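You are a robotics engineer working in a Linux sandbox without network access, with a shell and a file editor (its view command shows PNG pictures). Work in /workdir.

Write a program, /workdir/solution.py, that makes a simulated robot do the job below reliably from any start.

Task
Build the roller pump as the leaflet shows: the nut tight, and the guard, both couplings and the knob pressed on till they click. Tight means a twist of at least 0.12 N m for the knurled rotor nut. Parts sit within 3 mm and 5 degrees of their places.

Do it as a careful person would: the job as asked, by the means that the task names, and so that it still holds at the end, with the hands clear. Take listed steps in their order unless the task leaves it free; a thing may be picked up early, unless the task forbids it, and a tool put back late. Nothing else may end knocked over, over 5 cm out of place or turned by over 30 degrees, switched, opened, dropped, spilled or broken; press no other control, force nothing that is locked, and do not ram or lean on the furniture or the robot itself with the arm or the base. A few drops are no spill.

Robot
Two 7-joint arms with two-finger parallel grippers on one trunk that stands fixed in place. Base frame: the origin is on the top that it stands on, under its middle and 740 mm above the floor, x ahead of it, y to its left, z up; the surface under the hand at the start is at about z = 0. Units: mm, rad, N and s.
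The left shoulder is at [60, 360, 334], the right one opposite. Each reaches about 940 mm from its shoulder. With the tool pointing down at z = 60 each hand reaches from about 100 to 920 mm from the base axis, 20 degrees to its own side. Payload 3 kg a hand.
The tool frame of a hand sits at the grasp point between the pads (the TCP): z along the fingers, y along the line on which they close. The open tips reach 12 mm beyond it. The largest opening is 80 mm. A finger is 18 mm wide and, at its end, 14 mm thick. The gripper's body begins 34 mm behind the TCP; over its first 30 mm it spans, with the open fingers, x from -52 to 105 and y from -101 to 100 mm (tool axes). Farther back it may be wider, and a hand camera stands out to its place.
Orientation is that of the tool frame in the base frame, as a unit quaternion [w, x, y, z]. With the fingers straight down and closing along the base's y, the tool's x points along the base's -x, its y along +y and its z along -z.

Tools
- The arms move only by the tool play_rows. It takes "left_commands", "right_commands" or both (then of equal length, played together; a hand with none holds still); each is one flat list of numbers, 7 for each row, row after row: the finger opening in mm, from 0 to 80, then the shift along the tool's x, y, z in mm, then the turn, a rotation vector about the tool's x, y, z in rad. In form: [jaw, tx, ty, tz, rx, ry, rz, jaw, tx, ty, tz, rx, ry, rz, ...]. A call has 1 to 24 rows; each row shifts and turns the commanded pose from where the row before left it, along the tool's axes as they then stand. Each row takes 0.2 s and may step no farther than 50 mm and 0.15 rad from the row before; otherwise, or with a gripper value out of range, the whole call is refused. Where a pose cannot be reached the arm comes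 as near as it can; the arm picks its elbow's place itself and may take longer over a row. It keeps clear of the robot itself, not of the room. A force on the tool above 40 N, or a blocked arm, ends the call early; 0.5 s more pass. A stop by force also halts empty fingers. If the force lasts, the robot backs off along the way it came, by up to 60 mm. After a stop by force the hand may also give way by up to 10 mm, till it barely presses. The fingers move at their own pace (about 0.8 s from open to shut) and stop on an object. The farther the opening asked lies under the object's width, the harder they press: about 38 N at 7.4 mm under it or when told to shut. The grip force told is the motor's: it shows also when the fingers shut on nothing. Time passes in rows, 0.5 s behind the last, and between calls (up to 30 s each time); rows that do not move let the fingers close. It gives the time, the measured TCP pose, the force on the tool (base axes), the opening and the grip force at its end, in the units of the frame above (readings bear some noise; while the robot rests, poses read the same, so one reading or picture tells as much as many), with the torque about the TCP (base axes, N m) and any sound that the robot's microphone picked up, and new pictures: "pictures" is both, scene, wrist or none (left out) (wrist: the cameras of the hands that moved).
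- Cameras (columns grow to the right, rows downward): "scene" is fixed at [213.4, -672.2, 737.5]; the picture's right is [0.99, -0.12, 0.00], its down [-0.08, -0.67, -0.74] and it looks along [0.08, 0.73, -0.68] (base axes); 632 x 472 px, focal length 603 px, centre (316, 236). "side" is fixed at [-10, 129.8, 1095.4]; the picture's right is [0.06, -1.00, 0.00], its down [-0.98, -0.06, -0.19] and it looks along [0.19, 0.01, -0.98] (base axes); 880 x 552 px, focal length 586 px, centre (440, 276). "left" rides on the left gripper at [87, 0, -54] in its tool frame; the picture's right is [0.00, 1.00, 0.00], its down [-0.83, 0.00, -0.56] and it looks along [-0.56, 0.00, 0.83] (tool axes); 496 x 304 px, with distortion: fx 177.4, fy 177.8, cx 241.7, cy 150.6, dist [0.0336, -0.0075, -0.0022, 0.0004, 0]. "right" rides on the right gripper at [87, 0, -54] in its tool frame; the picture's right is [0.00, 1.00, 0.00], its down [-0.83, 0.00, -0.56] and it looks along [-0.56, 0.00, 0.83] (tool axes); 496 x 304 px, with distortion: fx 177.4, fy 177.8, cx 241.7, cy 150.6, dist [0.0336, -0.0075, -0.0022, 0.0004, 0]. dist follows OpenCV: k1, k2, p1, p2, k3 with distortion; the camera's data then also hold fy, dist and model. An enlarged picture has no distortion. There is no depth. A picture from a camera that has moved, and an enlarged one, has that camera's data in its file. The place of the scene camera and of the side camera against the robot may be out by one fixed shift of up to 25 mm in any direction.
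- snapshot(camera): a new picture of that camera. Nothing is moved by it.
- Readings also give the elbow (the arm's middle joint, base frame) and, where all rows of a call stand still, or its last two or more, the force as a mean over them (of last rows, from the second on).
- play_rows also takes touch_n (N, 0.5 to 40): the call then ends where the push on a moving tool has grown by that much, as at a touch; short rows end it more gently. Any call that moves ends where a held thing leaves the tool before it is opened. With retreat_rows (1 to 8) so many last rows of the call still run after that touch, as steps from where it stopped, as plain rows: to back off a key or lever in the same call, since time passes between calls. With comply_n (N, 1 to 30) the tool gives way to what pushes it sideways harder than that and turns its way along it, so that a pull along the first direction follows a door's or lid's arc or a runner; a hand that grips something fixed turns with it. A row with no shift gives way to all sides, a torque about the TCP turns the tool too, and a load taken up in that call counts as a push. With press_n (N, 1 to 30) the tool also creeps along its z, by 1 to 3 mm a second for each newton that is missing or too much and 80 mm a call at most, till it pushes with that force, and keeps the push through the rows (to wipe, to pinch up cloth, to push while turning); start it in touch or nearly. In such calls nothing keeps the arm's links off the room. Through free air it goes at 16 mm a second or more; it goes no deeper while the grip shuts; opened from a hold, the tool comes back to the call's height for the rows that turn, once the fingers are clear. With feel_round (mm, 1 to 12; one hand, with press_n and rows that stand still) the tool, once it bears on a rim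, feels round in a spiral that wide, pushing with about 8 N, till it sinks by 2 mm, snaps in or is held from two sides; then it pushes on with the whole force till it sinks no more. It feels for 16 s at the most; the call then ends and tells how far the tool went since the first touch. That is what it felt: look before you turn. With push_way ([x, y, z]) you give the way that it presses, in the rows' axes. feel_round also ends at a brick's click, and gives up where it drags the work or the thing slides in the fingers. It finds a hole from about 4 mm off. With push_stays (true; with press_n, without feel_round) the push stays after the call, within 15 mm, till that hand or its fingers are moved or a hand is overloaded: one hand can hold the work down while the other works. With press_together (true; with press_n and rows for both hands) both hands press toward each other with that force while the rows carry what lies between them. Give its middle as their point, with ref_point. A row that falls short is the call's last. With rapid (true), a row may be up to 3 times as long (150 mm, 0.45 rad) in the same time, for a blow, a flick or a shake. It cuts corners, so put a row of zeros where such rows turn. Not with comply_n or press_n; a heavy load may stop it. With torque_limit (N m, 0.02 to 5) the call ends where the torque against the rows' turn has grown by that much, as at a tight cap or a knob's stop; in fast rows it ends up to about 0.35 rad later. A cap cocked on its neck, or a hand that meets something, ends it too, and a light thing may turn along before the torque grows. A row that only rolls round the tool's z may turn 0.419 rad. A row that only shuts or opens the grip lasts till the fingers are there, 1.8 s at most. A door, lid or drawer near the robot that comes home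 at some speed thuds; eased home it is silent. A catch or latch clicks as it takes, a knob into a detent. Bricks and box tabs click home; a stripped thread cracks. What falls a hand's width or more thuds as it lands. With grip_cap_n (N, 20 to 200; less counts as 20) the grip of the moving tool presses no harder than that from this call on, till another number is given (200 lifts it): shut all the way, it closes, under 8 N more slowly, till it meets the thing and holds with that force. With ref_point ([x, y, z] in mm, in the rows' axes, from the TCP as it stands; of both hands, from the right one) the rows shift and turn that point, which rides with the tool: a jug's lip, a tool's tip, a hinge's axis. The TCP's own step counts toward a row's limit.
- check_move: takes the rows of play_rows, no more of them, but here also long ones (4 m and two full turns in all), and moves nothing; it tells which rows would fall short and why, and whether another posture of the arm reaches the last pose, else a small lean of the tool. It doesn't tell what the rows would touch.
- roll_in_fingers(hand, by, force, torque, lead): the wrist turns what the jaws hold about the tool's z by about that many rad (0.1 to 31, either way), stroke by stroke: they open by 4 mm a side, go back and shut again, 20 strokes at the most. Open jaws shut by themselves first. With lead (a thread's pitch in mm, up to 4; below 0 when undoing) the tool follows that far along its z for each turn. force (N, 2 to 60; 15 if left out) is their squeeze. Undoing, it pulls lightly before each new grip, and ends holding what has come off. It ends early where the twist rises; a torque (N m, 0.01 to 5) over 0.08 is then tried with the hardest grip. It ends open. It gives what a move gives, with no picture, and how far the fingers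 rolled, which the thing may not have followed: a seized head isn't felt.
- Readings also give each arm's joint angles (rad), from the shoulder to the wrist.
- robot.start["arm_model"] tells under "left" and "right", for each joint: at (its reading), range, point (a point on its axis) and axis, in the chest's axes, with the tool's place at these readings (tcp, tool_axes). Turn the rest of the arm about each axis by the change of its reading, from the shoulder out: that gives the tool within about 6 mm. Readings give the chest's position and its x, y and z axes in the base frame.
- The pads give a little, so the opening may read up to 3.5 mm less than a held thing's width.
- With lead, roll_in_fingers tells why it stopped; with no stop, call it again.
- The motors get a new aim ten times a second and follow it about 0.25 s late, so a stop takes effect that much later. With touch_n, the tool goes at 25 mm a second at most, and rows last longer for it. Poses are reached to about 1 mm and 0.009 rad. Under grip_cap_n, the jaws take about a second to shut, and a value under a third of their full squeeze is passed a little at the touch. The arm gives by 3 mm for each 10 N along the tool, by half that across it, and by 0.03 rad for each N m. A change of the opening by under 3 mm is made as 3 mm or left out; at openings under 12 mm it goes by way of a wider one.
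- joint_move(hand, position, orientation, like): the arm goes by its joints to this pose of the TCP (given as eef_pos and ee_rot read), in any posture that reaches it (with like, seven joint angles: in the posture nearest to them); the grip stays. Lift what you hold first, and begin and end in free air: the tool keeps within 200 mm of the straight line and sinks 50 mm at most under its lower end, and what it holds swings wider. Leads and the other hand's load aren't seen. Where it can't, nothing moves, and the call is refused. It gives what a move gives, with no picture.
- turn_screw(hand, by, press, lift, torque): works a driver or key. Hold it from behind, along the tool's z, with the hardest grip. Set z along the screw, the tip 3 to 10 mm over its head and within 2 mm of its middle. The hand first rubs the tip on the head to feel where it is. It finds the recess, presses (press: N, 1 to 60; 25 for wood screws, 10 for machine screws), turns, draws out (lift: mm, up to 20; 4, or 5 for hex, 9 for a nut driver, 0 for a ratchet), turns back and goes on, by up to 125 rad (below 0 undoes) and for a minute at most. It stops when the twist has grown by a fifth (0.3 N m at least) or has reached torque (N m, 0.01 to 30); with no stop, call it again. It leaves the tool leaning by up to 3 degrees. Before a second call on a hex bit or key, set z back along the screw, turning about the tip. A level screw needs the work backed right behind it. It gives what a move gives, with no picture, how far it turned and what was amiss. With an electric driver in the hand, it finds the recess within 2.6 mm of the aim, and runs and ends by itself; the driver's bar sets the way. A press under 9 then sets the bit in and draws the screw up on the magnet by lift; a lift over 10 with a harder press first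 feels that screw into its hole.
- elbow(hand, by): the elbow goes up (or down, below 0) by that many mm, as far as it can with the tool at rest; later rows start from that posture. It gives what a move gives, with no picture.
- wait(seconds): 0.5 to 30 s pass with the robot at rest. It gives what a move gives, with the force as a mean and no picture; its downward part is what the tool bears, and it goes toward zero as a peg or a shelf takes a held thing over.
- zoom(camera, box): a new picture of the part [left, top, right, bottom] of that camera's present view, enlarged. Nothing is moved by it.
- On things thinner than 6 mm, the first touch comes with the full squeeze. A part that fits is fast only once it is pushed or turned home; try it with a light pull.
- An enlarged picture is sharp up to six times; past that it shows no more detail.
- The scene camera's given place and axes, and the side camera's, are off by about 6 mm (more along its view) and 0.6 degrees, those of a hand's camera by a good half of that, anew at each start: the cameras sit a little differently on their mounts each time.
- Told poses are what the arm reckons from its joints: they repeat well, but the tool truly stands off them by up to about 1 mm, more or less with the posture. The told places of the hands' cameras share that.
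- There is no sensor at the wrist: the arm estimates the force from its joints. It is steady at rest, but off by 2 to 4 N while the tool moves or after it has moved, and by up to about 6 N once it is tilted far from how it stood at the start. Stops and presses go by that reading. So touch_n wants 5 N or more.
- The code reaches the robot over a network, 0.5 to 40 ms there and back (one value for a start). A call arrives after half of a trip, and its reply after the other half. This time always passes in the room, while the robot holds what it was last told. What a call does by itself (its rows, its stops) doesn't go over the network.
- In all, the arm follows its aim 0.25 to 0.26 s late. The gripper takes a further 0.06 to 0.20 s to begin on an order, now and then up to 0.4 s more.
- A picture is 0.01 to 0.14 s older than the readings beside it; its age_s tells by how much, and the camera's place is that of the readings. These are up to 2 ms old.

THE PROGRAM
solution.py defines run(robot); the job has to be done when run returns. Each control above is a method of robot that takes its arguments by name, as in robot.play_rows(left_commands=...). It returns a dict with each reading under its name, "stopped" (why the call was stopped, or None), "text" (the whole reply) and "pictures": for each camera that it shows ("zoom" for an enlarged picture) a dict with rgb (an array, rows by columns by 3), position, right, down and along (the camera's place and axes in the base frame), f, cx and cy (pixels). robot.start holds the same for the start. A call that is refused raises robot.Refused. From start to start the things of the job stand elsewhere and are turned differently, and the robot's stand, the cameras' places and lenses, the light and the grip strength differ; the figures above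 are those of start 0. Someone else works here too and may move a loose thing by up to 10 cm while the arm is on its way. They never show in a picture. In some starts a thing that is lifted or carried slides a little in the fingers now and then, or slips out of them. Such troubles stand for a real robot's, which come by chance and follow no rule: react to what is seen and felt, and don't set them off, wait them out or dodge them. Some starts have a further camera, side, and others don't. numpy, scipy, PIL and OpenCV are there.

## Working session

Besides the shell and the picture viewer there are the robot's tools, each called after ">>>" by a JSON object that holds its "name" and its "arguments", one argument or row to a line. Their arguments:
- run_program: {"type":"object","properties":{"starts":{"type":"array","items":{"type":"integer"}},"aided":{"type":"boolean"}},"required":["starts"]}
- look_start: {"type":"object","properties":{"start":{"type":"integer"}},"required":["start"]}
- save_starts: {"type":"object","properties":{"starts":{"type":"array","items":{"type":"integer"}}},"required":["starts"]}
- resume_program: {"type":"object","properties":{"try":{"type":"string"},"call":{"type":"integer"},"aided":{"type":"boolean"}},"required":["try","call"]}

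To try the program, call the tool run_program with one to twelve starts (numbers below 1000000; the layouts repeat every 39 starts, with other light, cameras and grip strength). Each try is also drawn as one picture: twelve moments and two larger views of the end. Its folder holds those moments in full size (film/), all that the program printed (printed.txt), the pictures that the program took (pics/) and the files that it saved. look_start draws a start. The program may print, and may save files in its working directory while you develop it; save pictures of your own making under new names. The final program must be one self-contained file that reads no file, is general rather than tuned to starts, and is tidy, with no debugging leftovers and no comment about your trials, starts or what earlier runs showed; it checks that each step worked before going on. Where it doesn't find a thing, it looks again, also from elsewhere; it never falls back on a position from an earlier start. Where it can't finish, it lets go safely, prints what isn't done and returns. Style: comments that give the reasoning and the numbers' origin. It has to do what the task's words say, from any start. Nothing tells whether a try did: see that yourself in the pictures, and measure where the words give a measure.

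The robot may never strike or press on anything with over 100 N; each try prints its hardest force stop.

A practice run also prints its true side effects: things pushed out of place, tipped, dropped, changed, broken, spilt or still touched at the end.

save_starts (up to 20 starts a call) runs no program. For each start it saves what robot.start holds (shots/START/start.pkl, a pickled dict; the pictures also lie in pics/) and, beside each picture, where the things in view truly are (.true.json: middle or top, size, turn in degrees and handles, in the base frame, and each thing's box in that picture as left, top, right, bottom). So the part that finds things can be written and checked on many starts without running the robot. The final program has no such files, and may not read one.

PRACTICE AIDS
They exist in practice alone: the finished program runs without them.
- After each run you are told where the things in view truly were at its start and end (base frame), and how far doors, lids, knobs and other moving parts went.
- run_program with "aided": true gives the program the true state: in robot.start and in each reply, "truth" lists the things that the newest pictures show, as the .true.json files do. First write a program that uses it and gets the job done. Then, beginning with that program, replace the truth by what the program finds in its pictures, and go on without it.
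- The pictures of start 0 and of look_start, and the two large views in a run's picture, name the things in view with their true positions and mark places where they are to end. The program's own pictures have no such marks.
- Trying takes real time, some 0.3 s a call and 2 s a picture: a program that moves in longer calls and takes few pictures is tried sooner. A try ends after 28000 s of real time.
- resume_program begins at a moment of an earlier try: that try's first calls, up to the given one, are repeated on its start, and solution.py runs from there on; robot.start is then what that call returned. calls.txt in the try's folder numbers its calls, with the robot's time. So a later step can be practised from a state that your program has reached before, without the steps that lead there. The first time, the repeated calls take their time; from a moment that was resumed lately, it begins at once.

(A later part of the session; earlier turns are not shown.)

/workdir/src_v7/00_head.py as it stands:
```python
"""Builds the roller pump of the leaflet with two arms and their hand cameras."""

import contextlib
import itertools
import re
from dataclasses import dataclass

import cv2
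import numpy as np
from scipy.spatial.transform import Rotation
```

View /workdir/view/a.png

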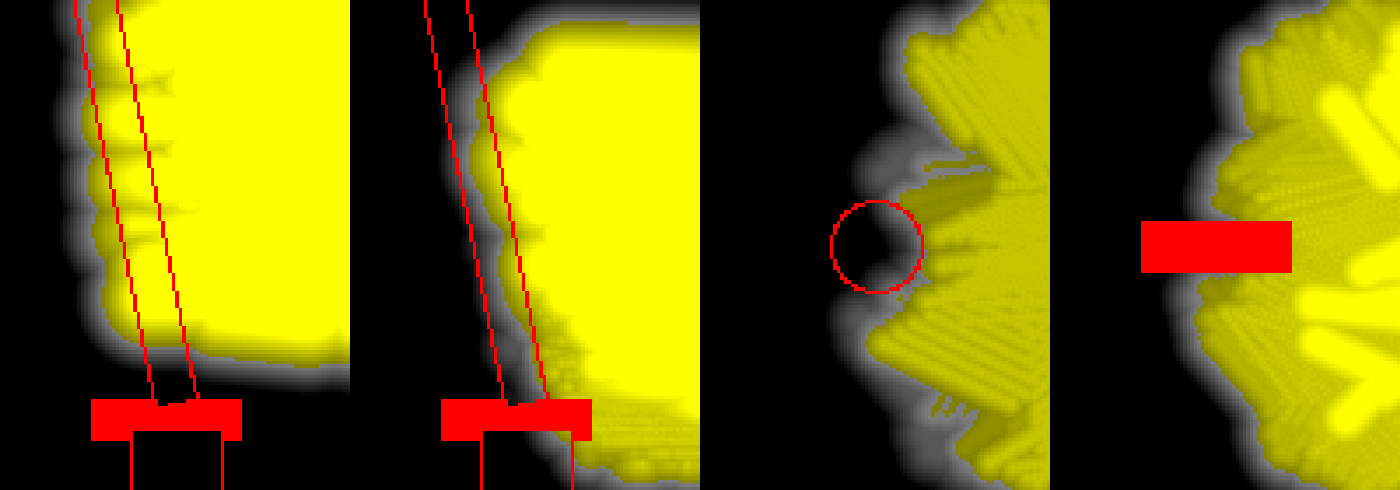

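```bash
cd /workdir && ls && wc -l src/*.py
```

```text
dev
pics
runs
shots
solution.py
src
src_v7
start0
view
    14 src/00_head.py
    86 src/10_geometry.py
   159 src/20_shapes.py
    93 src/30_parts.py
   163 src/40_views.py
   172 src/50_finding.py
    68 src/55_linkage.py
   230 src/60_arm.py
   199 src/70_planning.py
   215 src/80_bench.py
   124 src/85_grips.py
   255 src/87_handling.py
   181 src/90_fitting.py
    68 src/95_job.py
  2027 total
```

```bash
cd /workdir && cat src/55_linkage.py src/70_planning.py
```

```text
# ---------------------------------------------------------------------------------------------
# An arm's joints and links. A posture is seven joint angles; all works on arrays of postures.
# ---------------------------------------------------------------------------------------------

# The links as balls. Each rides on a joint, and lies so far from that joint's point along its
# axis and along the axis of another joint: joint, mm, other joint, mm, radius.
LINKS = np.array([(0, -80, 1, -40, 58), (1, -75, 0, 0, 56), (1, 0, 0, 0, 56), (1, 75, 0, 0, 56),
                  (2, -230, 1, 35, 60), (2, -160, 1, 0, 58), (2, -90, 1, 0, 58),
                  (3, -55, 2, 0, 56), (3, 55, 2, 0, 56), (3, 25, 2, -50, 62), (3, -25, 4, 50, 62),
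                  (4, -280, 5, 0, 58), (4, -215, 5, 10, 56), (4, -150, 5, 55, 40),
                  (4, -85, 5, 85, 36), (5, 75, 4, 0, 55), (5, 0, 4, 0, 55)])
ELBOW, WRIST = 7, 14  # the first balls of these parts of the arm


class Linkage:
    def __init__(self, start, side):
        model = start["arm_model"][side]
        chest = pose(start["chest position"], np.transpose(start["chest axes"]))
        self.points = apply(chest, model["point"])
        self.axes = np.array(model["axis"]) @ chest[:3, :3].T
        self.axes /= norm(self.axes)[:, None]
        self.zero, self.limits = np.array(model["at"]), np.transpose(model["range"])
        self.tool = chest @ pose(model["tcp"], np.transpose(model["tool_axes"]))
        self.twists = np.zeros((7, 4, 4))
        self.twists[:, :3, :3] = np.cross(np.eye(3), self.axes[:, None])
        self.twists[:, :3, 3] = np.cross(self.points, self.axes)
        self.sense = np.sign(self.axes[0, 2])  # the left arm is the right one's mirror image
        joint, along, other, aside, _ = LINKS.T
        self.centres = self.points[joint] + self.sense * (along[:, None] * self.axes[joint]
                                                          + aside[:, None] * self.axes[other])

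    def frames(self, postures):
        """How each link has moved since the start: an array of postures by 7 by 4 by 4."""
        angles = (postures - self.zero)[..., None, None]
        frames = (np.eye(4) + np.sin(angles) * self.twists
                  + (1 - np.cos(angles)) * (self.twists @ self.twists))
        for k in range(1, 7):
            frames[..., k, :, :] = frames[..., k - 1, :, :] @ frames[..., k, :, :]
        return frames

    def tools(self, postures):
        return self.frames(postures)[..., 6, :, :] @ self.tool

    def balls(self, postures):
        frames = self.frames(postures)[..., LINKS[:, 0], :3, :]
        return (frames[..., :3] @ self.centres[..., None])[..., 0] + frames[..., 3]

    def solve(self, tool, postures, rounds):
        """Bring postures towards a tool pose as rows do, by the least turning of the joints.

        Returns them, and by how many mm each misses the pose. A radian counts as 300 mm.
        """
        for left in range(rounds, -1, -1):
            frames = self.frames(postures)
            tools = frames[:, 6] @ self.tool
            turns = Rotation.from_matrix(tool[:3, :3] @ tools[:, :3, :3].transpose(0, 2, 1))
            misses = np.hstack([tool[:3, 3] - tools[:, :3, 3], 300 * turns.as_rotvec()])
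            if left:
                axes = (frames[..., :3, :3] @ self.axes[..., None])[..., 0]
                points = (frames[..., :3, :3] @ self.points[..., None])[..., 0] + frames[..., :3, 3]
                effects = np.dstack([np.cross(axes, tools[:, None, :3, 3] - points), 300 * axes])
                system = effects.transpose(0, 2, 1) @ effects + 50 * np.eye(6)
                steps = (effects @ np.linalg.solve(system, misses[..., None]))[..., 0]
                steps /= np.maximum(norm(steps) / 0.5, 1)[:, None]
                postures = np.clip(postures + steps, *self.limits)
        return postures, norm(misses)
# ---------------------------------------------------------------------------------------------
# Choosing poses, postures and ways. The robot keeps clear of itself but not of the room, so the
# room is checked here, with the hand and the arm as clusters of balls.
# ---------------------------------------------------------------------------------------------

# Balls as x, y, z (tool frame, jaws shut) and radius. All but the fingers have 2 mm to spare.
FINGER = np.array([(x, y, z, 4) for x in (-5, 0, 5) for y in (4, 10) for z in (8, 2, -4)]
                  + [(0, 14, -16, 12), (0, 17, -29, 12)])
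HAND = np.array([*((x, y, z, 22) for x in (-11, 11) for y in np.linspace(-82, 82, 9)
                   for z in (-57, -83)),
                 (92, 0, -62, 22), (62, 0, -80, 20),  # the camera and its bracket
                 (-40, -12, -69, 18), (-40, 12, -69, 18),  # the plug
                 (0, 0, -130, 48), (0, 0, -170, 55), (0, 0, -215, 62), (0, 0, -255, 62)])
RADII = np.concatenate([LINKS[:, 4], HAND[:, 3]])
CLUTTER = ([block(2000, 2000, 0, 45)], pose())  # loose things may be anywhere on the table
SCATTER = np.random.default_rng(0).normal(size=(48, 7)) * np.linspace(0, 1, 48)[:, None] ** 0.5
SEED_SPREAD = np.array([0.7, 0.4, 0.9, 0.2, 0.9, 0.4, 0.6])
TUCKED = np.array([0, -0.4, 0, 2.3, 0, 1.25, 0])  # the hand points down, 430 mm out and 400 mm up
TOO_MUCH = 20.0  # the strain of a posture that can't be taken


def clearance(tools, opening, scene, load=()):
    """For each tool pose, the least gap from the hand and its load (points) to the scene.

    The opening of the jaws is one for all, or one for each pose.
    """
    tools = np.asarray(tools)
    body = apply_each(tools, HAND[:, :3])
    # Only fingers and load are meant to come down to the table.
    gaps = [np.minimum(gap(scene, body), body[..., 2]) - HAND[:, 3],
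            gap(scene, apply_each(tools, np.reshape(load, (-1, 3))))]
    apart = np.reshape(opening, (-1, 1, 1)) / 2 * tools[:, None, :3, 1]
    for side in (-1, 1):
        centres = apply_each(tools, FINGER[:, :3] * [1, side, 1]) + side * apart
        gaps.append(gap(scene, centres) - FINGER[:, 3])
    return np.hstack(gaps).min(1)


def awkwardness(arm, tools):
    """A quick guess at how hard each pose is for the arm, to try the likely ones first."""
    # The arm brings the point 207 mm behind the TCP from 200 to 800 mm from the shoulder.
    stretch = norm(apply_each(tools, np.array([[0, 0, -207]]))[:, 0] - arm.shoulder)
    cost = np.maximum(330 - stretch, 0) / 40 + np.maximum(stretch - 720, 0) / 20
    cost[(stretch < 200) | (stretch > 810)] = np.inf
    twist = np.array([arm.polar(tool)[2] - arm.wrist_middle for tool in tools])
    gaps = gap(ROBOT, apply_each(tools, HAND[:, :3])) - HAND[:, 3]
    return (cost + 0.04 * twist ** 2 + 3 * np.maximum(np.abs(twist) - 2.4, 0)
            + np.maximum(20 - gaps.min(1), 0) / 6)


def ranked(arm, tools, opening, scene, extra=0.0):
    """(cost, index) of the tool poses that touch nothing and may be in reach, easiest first."""
    tools = np.asarray(tools)
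    costs = awkwardness(arm, tools) + extra
    likely = np.flatnonzero(costs < 25)
    if len(likely) == 0:
        return []
    gaps = clearance(tools[likely], np.broadcast_to(opening, len(costs))[likely], scene)
    costs = costs[likely] + 6 / np.maximum(gaps, 1)
    return sorted((cost, index) for cost, index, room in zip(costs, likely, gaps) if room > 1)


def bulk(arm, postures):
    """For each posture, the centres of the balls of the arm and its hand."""
    return np.hstack([arm.linkage.balls(postures),
                      apply_each(arm.linkage.tools(postures), HAND[:, :3])])


class Space:
    """An arm among what it has to keep clear of: a scene, the robot's frame and the other arm."""

    def __init__(self, arm, scene, other_arm, opening=80.0, load=()):
        self.arm, self.linkage, self.scene = arm, arm.linkage, scene
        self.other_arm, self.opening, self.load = other_arm, opening, load

    def clearance(self, tools):
        return clearance(tools, self.opening, [*self.scene, CLUTTER], self.load)

    def gaps(self, postures):
        """For each posture, the least gap from the links to the scene, and that to the robot."""
        balls = bulk(self.arm, postures)
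        links = balls[:, ELBOW:len(LINKS)]
        room = np.minimum(gap(self.scene, links), links[..., 2] - 30) - LINKS[ELBOW:, 4]
        body = (cdist(balls.reshape(-1, 3), self.other_arm) - RADII).min(1).reshape(-1, len(RADII))
        frame = gap(ROBOT, balls)
        frame[:, :WRIST] -= 20  # the robot stops an elbow or a forearm that comes nearer
        body[:, ELBOW:] = np.minimum(body, frame)[:, ELBOW:]
        own = norm(balls[:, WRIST:, None] - balls[:, None, :ELBOW]) - RADII[:ELBOW]
        body[:, WRIST:] = np.minimum(body[:, WRIST:], own.min(2))
        return room.min(1), (body - RADII).min(1)

    def follow(self, postures, poses):
        """How rows would take the arm through the poses from each of these postures.

        Returns postures and strains, each as an array of poses by starts. The strain grows as
        things get tight, and with the roll of upper arm and forearm, which puts things out of reach.
        """
        track, misses = [], []
        for tool in poses:
            postures, miss = self.linkage.solve(tool, postures, 3)
            track.append(postures)
            misses.append(miss)
        postures = np.vstack(track)
        room, body = self.gaps(postures)
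        spare = np.abs(postures[:, None] - self.linkage.limits).min((1, 2))
        # Each reaches 1 at the last that will do. The balls are 20 mm fatter than the robot's own.
        tight = np.max([(45 - room) / 37, (25 - body) / 45, (0.25 - spare) / 0.23,
                        np.hstack(misses) / 3], 0)
        strains = 8 * tight ** 2 + TOO_MUCH * (tight > 1) + 0.6 * norm(postures[:, [2, 4]]) ** 2
        return np.array(track), strains.reshape(len(poses), -1)

    def easiest(self, path):
        """The posture at the first pose from which the others are easiest, and their strain."""
        _, bearing, twist = self.arm.polar(path[0])
        sense = self.linkage.sense
        seeds = [sense * bearing, 0, 0, 2.2, 0, 1.0, sense * twist] + SCATTER * SEED_SPREAD
        postures, _ = self.linkage.solve(path[0], np.clip(seeds, *self.linkage.limits), 20)
        track, strains = self.follow(postures, between(path[0], path[1:], 25, 0.14))
        best = strains.max(0).argmin()
        return track[0, best], strains[:, best].max()

    def route(self, goal, onward, most):
        """The lowest clear path for rows to the goal, or None. Low, a slipped part won't fall far.

        It must leave the arm in a posture with at most that strain, there and at the onward poses.
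        """
        arm = self.arm
        wanted = min(14, self.clearance([arm.aim, goal]).min() - 1)
        for height in (0, 130, 170, 220, 300, 400):
            path = arm.way(arm.aim, goal, height)
            poses = between(arm.aim, path, 15, 0.14)
            if self.clearance(poses).min() > wanted:
                _, strains = self.follow(arm.joints[None], poses + between(goal, onward, 25, 0.14))
                if (strains.max() < max(TOO_MUCH, strains[0, 0] + 1)
                        and strains[len(poses):].max() < most
                        and arm.reaches([*path, *onward], self.opening)):
                    return path
        return None

    def headroom(self, posture):
        """How far rows can easily raise the hand towards z = 220, and the posture up there."""
        tool = self.linkage.tools(posture)
        rises = np.linspace(0, max(220 - tool[2, 3], 0), 8)
        track, strains = self.follow(posture[None], [shift(z=rise) @ tool for rise in rises])
        last = np.cumprod(strains[:, 0] < strains[0, 0] + 3).sum() - 1
        return rises[last], track[last, 0]

    def margins(self, postures):
        """For each posture, the least gap from arm, hand and load to the scene and to the robot."""
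        room, body = self.gaps(postures)
        return np.column_stack([np.minimum(room, self.clearance(self.linkage.tools(postures))), body])

    def hops(self, start, end):
        """Postures that lead clear of everything from one posture to another, or None.

        A tree of ways grows from each end, towards postures that are scattered between the ends
        and the tucked arm, till the two trees meet.
        """
        def line(a, b, step):
            return np.linspace(a, b, int(norm(b - a) / step) + 2)

        def farthest(a, b):
            """How far the arm gets from a towards b. Near the ends it makes do with their margins."""
            postures = line(a, b, 0.05)
            wanted = margins - 2 + cdist(postures, ends)[..., None] * [30, 5]
            clear = (self.margins(postures) > np.minimum(wanted.min(1), [30, 10])).all(1)
            return postures[max(np.cumprod(clear).sum() - 1, 0)]

        ends, random = np.array([start, end]), np.random.default_rng(0)
        margins, trees = self.margins(ends), ([[start]], [[end]])
        for k in range(200):
            aim = start + random.random() * (end - start)
            aim[1:6] += random.random() * (TUCKED - aim)[1:6]
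            aim = np.clip(aim + random.normal(0, min(k / 20, 0.7), 7), *self.linkage.limits * 0.97)
            for tree in (trees[k % 2], trees[1 - k % 2]):
                way = min(tree, key=lambda way: norm(way[-1] - aim))
                aim = farthest(way[-1], aim)
                tree.append([*way, aim])
            if np.allclose(trees[0][-1][-1], trees[1][-1][-1]):
                corners, hops = trees[0][-1] + trees[1][-1][-2::-1], [start]
                while len(corners) > 1:  # cut corners, in hops so short that joint_move goes straight
                    cut = next((j for j in range(len(corners) - 1, 1, -1)
                                if np.allclose(farthest(corners[0], corners[j]), corners[j])), 1)
                    hops += list(line(corners[0], corners[cut], 0.9)[1:])
                    corners = corners[cut:]
                return hops[1:]
        return None

    def swing(self, posture):
        """Rise, go by the joints, and come down in that posture; returns whether all went well."""
        arm = self.arm
        (rise, start), (drop, end) = self.headroom(arm.joints), self.headroom(posture)
        hops = self.hops(start, end)
        note('   swing', arm.side, rise, drop, hops and len(hops))  #DEV
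        return bool(hops and not arm.move(shift(z=rise) @ arm.aim, step=20)
                    and all(arm.hop(hop) for hop in hops)
                    and not arm.move(shift(z=-drop) @ arm.aim, step=20, rest=1))
```

```bash
cd /workdir && cat src/00_head.py src/10_geometry.py src/20_shapes.py src/30_parts.py
```

```text
"""Builds the roller pump of the leaflet with two arms and their hand cameras."""

import contextlib
import functools
import itertools
import re
from dataclasses import dataclass

import cv2
import numpy as np
from scipy.spatial.distance import cdist
from scipy.spatial.transform import Rotation


# ---------------------------------------------------------------------------------------------
# Poses: 4 x 4 matrices, lengths in mm
# ---------------------------------------------------------------------------------------------

UP = np.array([0.0, 0.0, 1.0])


def pose(position=(0, 0, 0), axes=None):
    matrix = np.eye(4)
    matrix[:3, 3] = position
    if axes is not None:
        matrix[:3, :3] = axes
    return matrix


def shift(x=0.0, y=0.0, z=0.0):
    return pose((x, y, z))


def turn(x=0.0, y=0.0, z=0.0):
    """A pure turn, given as a rotation vector."""
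    return pose(axes=cv2.Rodrigues(np.array([x, y, z], float))[0])


def inverse(matrix):
    return pose(-matrix[:3, :3].T @ matrix[:3, 3], matrix[:3, :3].T)


def apply(matrix, points):
    return np.asarray(points, float) @ matrix[:3, :3].T + matrix[:3, 3]


def apply_each(matrices, points):
    """The points in each of the poses: an array of poses by points by 3."""
    matrices = np.asarray(matrices)
    return points @ matrices[:, :3, :3].transpose(0, 2, 1) + matrices[:, None, :3, 3]


def rotation_vector(matrix):
    return Rotation.from_matrix(matrix[:3, :3]).as_rotvec()


def heading(matrix):
    """The direction of a pose's x axis, seen from above."""
    return np.arctan2(matrix[1, 0], matrix[0, 0])


def lean(matrix):
    """How far a pose's z axis is from pointing up."""
    return np.arccos(np.clip(matrix[2, 2], -1, 1))


def wrap(angle, period=2 * np.pi):
    return (angle + period / 2) % period - period / 2


def upright(x, y, z=0.0, yaw=0.0):
    return shift(x, y, z) @ turn(z=yaw)


def moved(matrix, step):
    """The pose after a step (shift, rotation vector) along its own axes."""
    return matrix @ shift(*step[:3]) @ turn(*step[3:])


def between(start, path, step, swing):
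    """Poses from the start through the path, at most so many mm and rad apart."""
    poses = [start]
    for goal in path:
        here = poses[-1]
        way, angle = goal[:3, 3] - here[:3, 3], rotation_vector(inverse(here) @ goal)
        count = int(max(norm(way) / step, norm(angle) / swing) - 1e-6) + 1
        poses += [shift(*way * k / count) @ here @ turn(*angle * k / count)
                  for k in range(1, count + 1)]
    return poses


def norm(vector):
    return np.linalg.norm(vector, axis=-1)



def grid(low, high, spacing, height):
    """Level points from corner to corner, as an array of rows (y) by columns (x) by 3."""
    x, y = np.meshgrid(*(np.arange(a, b + 1e-6, spacing) for a, b in zip(low, high)))
    return np.dstack([x, y, np.full(x.shape, float(height))])
# ---------------------------------------------------------------------------------------------
# Shapes: every solid is a profile swept round a point (a turned part) or round a rectangle
# ---------------------------------------------------------------------------------------------

SKIN = 0.7  # how far under its surface the points lie that stand for a solid


class Solid:
    """A profile of (distance from the core, height) corners, swept round the core rectangle.

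    The profile runs anticlockwise: out along the bottom, up the outside, in along the top and,
    if it is hollow, down the bore. `lines` are the corners that show as a line even where
    they are not on the outline. A solid that isn't `drawn` only hides what is behind it.
    """

    def __init__(self, profile, at=(0, 0), core=(0, 0), lines=(), drawn=True, opaque=True):
        self.profile = np.array(profile, float)
        self.at, self.core = np.array(at, float), np.array(core, float)
        self.lines, self.drawn, self.opaque = lines, drawn, opaque
        step = np.roll(self.profile, -1, 0) - self.profile
        self.normals = np.stack([step[:, 1], -step[:, 0]], 1) / norm(step)[:, None]
        self.bore, self.radius = self.profile[:, 0].min() or -np.inf, self.profile[:, 0].max()
        self.low, self.high = self.profile[:, 1].min(), self.profile[:, 1].max()
        # The section as a 0.1 mm grid, worn down by 0.2 mm so that no edge hides itself.
        cells = np.round((self.profile - [0, self.low]) * 10 + 4).astype(np.int32)
        cells[cells[:, 0] == 4, 0] = 0
        self.section = np.zeros(cells.max(0)[::-1] + 5, np.uint8)
        cv2.fillPoly(self.section, [cells], 1)
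        self.section = cv2.erode(self.section, np.ones((5, 5), np.uint8)).astype(bool)

    def outward(self, points):
        """Level distance of points from the core."""
        return norm(np.maximum(np.abs(points[..., :2] - self.at) - self.core, 0))

    def distance(self, points):
        """Distance of points from the solid, taken as a plain tube; 0 or less inside."""
        outward = self.outward(points)
        beside = np.maximum(outward - self.radius, self.bore - outward)
        over = np.maximum(points[..., 2] - self.high, self.low - points[..., 2])
        outside = np.hypot(np.maximum(beside, 0), np.maximum(over, 0))
        return outside + np.minimum(np.maximum(beside, over), 0)

    def hides(self, points, eye):
        """Which of the points lie behind this solid, seen from the eye."""
        ray = eye - points
        ray[np.abs(ray) < 1e-9] = 1e-9
        low = np.append(self.at - self.core - self.radius, self.low)
        high = np.append(self.at + self.core + self.radius, self.high)
        first, second = (low - points) / ray, (high - points) / ray
        enter = np.maximum(np.minimum(first, second).max(1), 0)
        leave = np.minimum(np.maximum(first, second).min(1), 1)
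        hidden = enter < leave
        if hidden.any():
            along = np.linspace(enter[hidden], leave[hidden], 40).T[..., None]
            probes = points[hidden, None] + along * ray[hidden, None]
            rows = np.clip((probes[..., 2] - self.low) * 10 + 4.5, 0, len(self.section) - 1)
            columns = np.minimum(self.outward(probes) * 10 + 4.5, self.section.shape[1] - 1)
            hidden[hidden] = self.section[rows.astype(int), columns.astype(int)].any(1)
        return hidden

    def rim(self, distance, spacing):
        """Points and outward directions round the core, at that distance from it."""
        count = max(2 if self.core.any() else 3, int(distance * np.pi / 2 / spacing + 0.5))
        angle = (np.arange(4 * count) + 0.5) * np.pi / 2 / count
        out = [np.stack([np.cos(angle), np.sin(angle)], 1)]
        feet = [np.sign(out[0]) * self.core]
        for axis in (0, 1):
            count = int(2 * self.core[axis] / spacing)
            for side in (-1, 1):
                foot, way = np.zeros((count, 2)), np.zeros((count, 2))
                foot[:, axis] = ((np.arange(count) + 0.5) * 2 / max(count, 1) - 1) * self.core[axis]
                foot[:, 1 - axis], way[:, 1 - axis] = side * self.core[1 - axis], side
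                feet.append(foot)
                out.append(way)
        out = np.vstack(out)
        return self.at + np.vstack(feet) + distance * out, out

    def filling(self):
        """Points just under the solid's outside, which show how far its patch should reach."""
        spacing = max(3.0, (self.radius + self.core.max()) / 8)
        level = self.rim(self.radius - SKIN, spacing)[0]
        heights = np.linspace(self.low + SKIN, self.high - SKIN, 3)
        return np.vstack([np.column_stack([level, np.full(len(level), z)]) for z in heights])

    def edges(self, eye, spacing):
        """Points and tangents of the lines that the eye would see, if nothing were in the way."""
        def facing(points, out, normal):
            ray = eye - points
            return normal[0] * (ray[:, :2] * out).sum(1) + normal[1] * ray[:, 2] > 0

        found = []
        angle = (np.arange(120) + 0.5) * np.pi / 60
        around = np.stack([np.cos(angle), np.sin(angle)], 1)
        feet = self.at + np.sign(around) * self.core
        for i, (distance, height) in enumerate(self.profile):
            before, after = self.normals[i - 1], self.normals[i]
            if distance > 0:
                level, out = self.rim(distance, spacing)
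                points = np.column_stack([level, np.full(len(level), height)])
                one, other = facing(points, out, before), facing(points, out, after)
                convex = before[0] * after[1] - before[1] * after[0] > 0
                keep = one | other if i in self.lines else (one != other) & convex
                tangents = np.column_stack([-out[:, 1], out[:, 0], np.zeros(len(out))])
                found.append((points[keep], tangents[keep], i, out[keep]))  #DEV found.append((points[keep], tangents[keep]))
            end = self.profile[(i + 1) % len(self.profile)]
            count = int((end[1] - height) / spacing)
            if after[0] > 0 and count > 0:
                starts = np.column_stack([feet + distance * around, np.full(120, height)])
                ends = np.column_stack([feet + end[0] * around, np.full(120, end[1])])
                seen = facing(starts, around, after)
                for k in np.flatnonzero(seen != np.roll(seen, 1)):
                    way = ends[k] - starts[k]
                    points = starts[k] + np.outer((np.arange(count) + 0.5) / count, way)
                    found.append((points, np.tile(way / norm(way), (count, 1)), i + 0.5, np.tile(around[k], (count, 1))))  #DEV found.append((points, np.tile(way / norm(way), (count, 1))))
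        return found


def post(radius, low, high, bevel=0.0, **options):
    """A solid cylinder, or with `core` a box, with a bevel round its top."""
    top = [(radius, high - bevel), (radius - bevel, high)] if bevel else [(radius, high)]
    return Solid([(0, low), (radius, low), *top, (0, high)], **options)


def block(half_x, half_y, low, high, corner=0.5, **options):
    return post(corner, low, high, core=(half_x - corner, half_y - corner), **options)


def tube(inner, outer, low, high, **options):
    return Solid([(inner, low), (outer, low), (outer, high), (inner, high)], **options)


def mark(radius, height, **options):
    """A line on a level face: the rim of a hole or of a patch of colour."""
    profile = [(0, height - 0.2), (radius - 0.2, height - 0.2), (radius, height), (0, height)]
    return Solid(profile, lines=(2,), opaque=False, **options)


def hidden_by(scene, points, eye):
    """Which of the points (base frame) a scene, a list of (solids, pose), hides from the eye."""
    hidden = np.zeros(len(points), bool)
    for solids, place in scene:
        back = inverse(place)
        local, local_eye = apply(back, points), apply(back, eye)
        for solid in solids:
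            if solid.opaque:
                hidden |= solid.hides(local, local_eye)
    return hidden




def gap(scene, points):
    """Distance of each point (base frame) from the nearest solid of a scene."""
    nearest = np.full(points.shape[:-1], np.inf)
    for solids, place in scene:
        local = apply(inverse(place), points)
        for solid in solids:
            nearest = np.minimum(nearest, solid.distance(local))
    return nearest

# ---------------------------------------------------------------------------------------------
# The pump. Sizes are the parts' own, in mm; each frame lies in the middle of the part's foot.
# ---------------------------------------------------------------------------------------------

PINS = [(17, 17), (-17, 17), (-17, -17), (17, -17)]
PORTS = {"inlet coupling": (61.2, -15.5), "outlet coupling": (61.2, 15.5)}
KNOB_SHAFT = (94.0, -36.0)
DECK = 46.0  # height of the base's top; the base's frame lies on it, x towards the lugs

RING = Solid([(38.4, 0), (42, 0), (42, 4.4), (41.4, 5), (39, 5), (38.4, 4.4)])
LUGS = [block(7.8, 2.3, 0, 6, corner=1, at=(62, side * 29.05)) for side in (-1, 1)]
SHAFT = [block(3.9, 3.9, 0, 25), post(3, 25, 48.2, bevel=1.2)]
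BOX = [block(90, 56, -DECK, 0, corner=3, at=(22, 0), drawn=False),
       block(112, 12, -DECK, 3 - DECK, at=(22, 0), drawn=False),  # its two tabs and their bolts
       *(post(5, 3 - DECK, 6 - DECK, at=(x, 0), drawn=False) for x in (-79, 123))]
DIAL = [post(5.8, 0, 2.2, bevel=0.4, at=KNOB_SHAFT), post(3, 2.2, 13.5, bevel=1.2, at=KNOB_SHAFT)]
BASE = [RING, *LUGS, *SHAFT, *DIAL, *BOX]

ROTOR = [block(24, 24, 0, 8, corner=7, lines=(2,)), block(6.9, 6.9, 8, 26.6, lines=(2,)),
         *(post(2.9, 8, 32.7, bevel=1.2, at=pin) for pin in PINS)]
ROLLER = [Solid([(3.2, 0), (9.5, 0), (10, 0.5), (10, 17.5), (9.5, 18), (4.3, 18), (3.2, 16.9)],
                lines=(3, 4, 5, 6))]
PLATE = [block(24, 24, 0, 8, corner=7, lines=(2,)),
         *(mark(3.65, 8, at=at) for at in [(0, 0), *PINS])]
NUT = [Solid([(0, 0), (7, 0), (7, 3.7), (12.05, 3.7), (12.05, 14), (0, 14)], lines=(4,)),
       mark(3.4, 14)]
CASSETTE = [tube(42.9, 48, 0, 39.5, lines=(2, 3)),
            block(13.8, 25.9, 0, 39, corner=1, at=(60, 0), lines=(2,)),
            *(post(10, 39, 40.4, at=port, lines=(2,)) for port in PORTS.values()),
            *(post(4, 40.4, 48.8, bevel=1.2, at=port) for port in PORTS.values())]
# The guard is clear; only a band round its rim and a ring round its handle show.
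GUARD = [post(48, 0, 7.4, drawn=False, opaque=False), tube(45.8, 48, 5.7, 7.4),
         post(18, 7.4, 23.4, drawn=False, opaque=False), tube(16.5, 18, 21.7, 22.7)]
KNOB = [post(13.1, 0, 17.4, bevel=1.4), mark(10, 17.5)]
COUPLING = [post(8.45, 0, 13, lines=(1, 2)),
            Solid([(0, 13), (2.9, 13), (2.9, 18), (4, 18), (2.9, 23), (4, 23), (2.8, 29), (0, 29)],
                  lines=(3, 5, 6))]


@dataclass(eq=False)
class Kind:
    """What is known of a part before it is seen."""
    name: str
    solids: list
    colour: str
    band: tuple  # inner and outer radius and height of the patch of that colour, seen from above
    period: float  # the turn about its z after which it looks the same; 0 if it is round
    leans: tuple = (0,)  # how far it is tipped in each way that it can rest, the usual one first
    tinted: int = 2  # how many of its solids, from the first on, have the colour

    def __post_init__(self):
        self.height = max(solid.high for solid in self.solids)
        self.radius = max(norm(solid.at) + norm(solid.core) + solid.radius for solid in self.solids)
        self.cloud = np.vstack([solid.filling() for solid in self.solids[:self.tinted]])
        self.hull = np.vstack([solid.filling() for solid in self.solids
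                               if solid.high - solid.low > SKIN])
        self.rests = [self.resting(turn(y=angle)) for angle in self.leans]

    def resting(self, turned):
        """The part's pose if, so turned, it lies on the table with its middle over the origin."""
        x, y, _ = apply(turned, (0, 0, self.cloud[:, 2].mean()))
        return shift(-x, -y, SKIN - apply(turned, self.hull)[:, 2].min()) @ turned


@dataclass(eq=False)
class Thing:
    """A part where it was seen, with the share of its outline that the picture bore out."""
    kind: Kind
    place: np.ndarray
    score: float = 1.0

    @property
    def middle(self):
        return apply(self.place, [0, 0, self.kind.height / 2])

    @property
    def lying(self):
        return 0.5 < lean(self.place) < 2.6


QUARTER, HALF, WHOLE = np.pi / 2, np.pi, 2 * np.pi
base = Kind("pump base", BASE, "dark", (38, 43, DECK + 3), WHOLE, tinted=3)
# On its side, the rotor rests on an edge of its plate and on the tips of two pins.
rotor = Kind("rotor", ROTOR, "orange", (0, 24, 7), QUARTER, (0, QUARTER + 0.17, HALF))
roller = Kind("roller", ROLLER, "grey", (0, 11, 14), 0, (0, QUARTER), tinted=1)
plate = Kind("plate", PLATE, "yellow", (0, 24, 6), QUARTER, (0, QUARTER), tinted=1)
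nut = Kind("nut", NUT, "dark", (0, 12, 10), 0, (0, QUARTER, HALF), tinted=1)
cassette = Kind("cassette", CASSETTE, "teal", (38, 52, 30), WHOLE)
guard = Kind("guard", GUARD, "grey", (0, 47, 8), 0, tinted=1)
knob = Kind("knob", KNOB, "grey", (0, 13, 12), 0, (0, QUARTER, HALF), tinted=1)
inlet = Kind("inlet coupling", COUPLING, "blue", (0, 10, 9), 0, (QUARTER, 0))
outlet = Kind("outlet coupling", COUPLING, "red", (0, 10, 9), 0, (QUARTER, 0))
```

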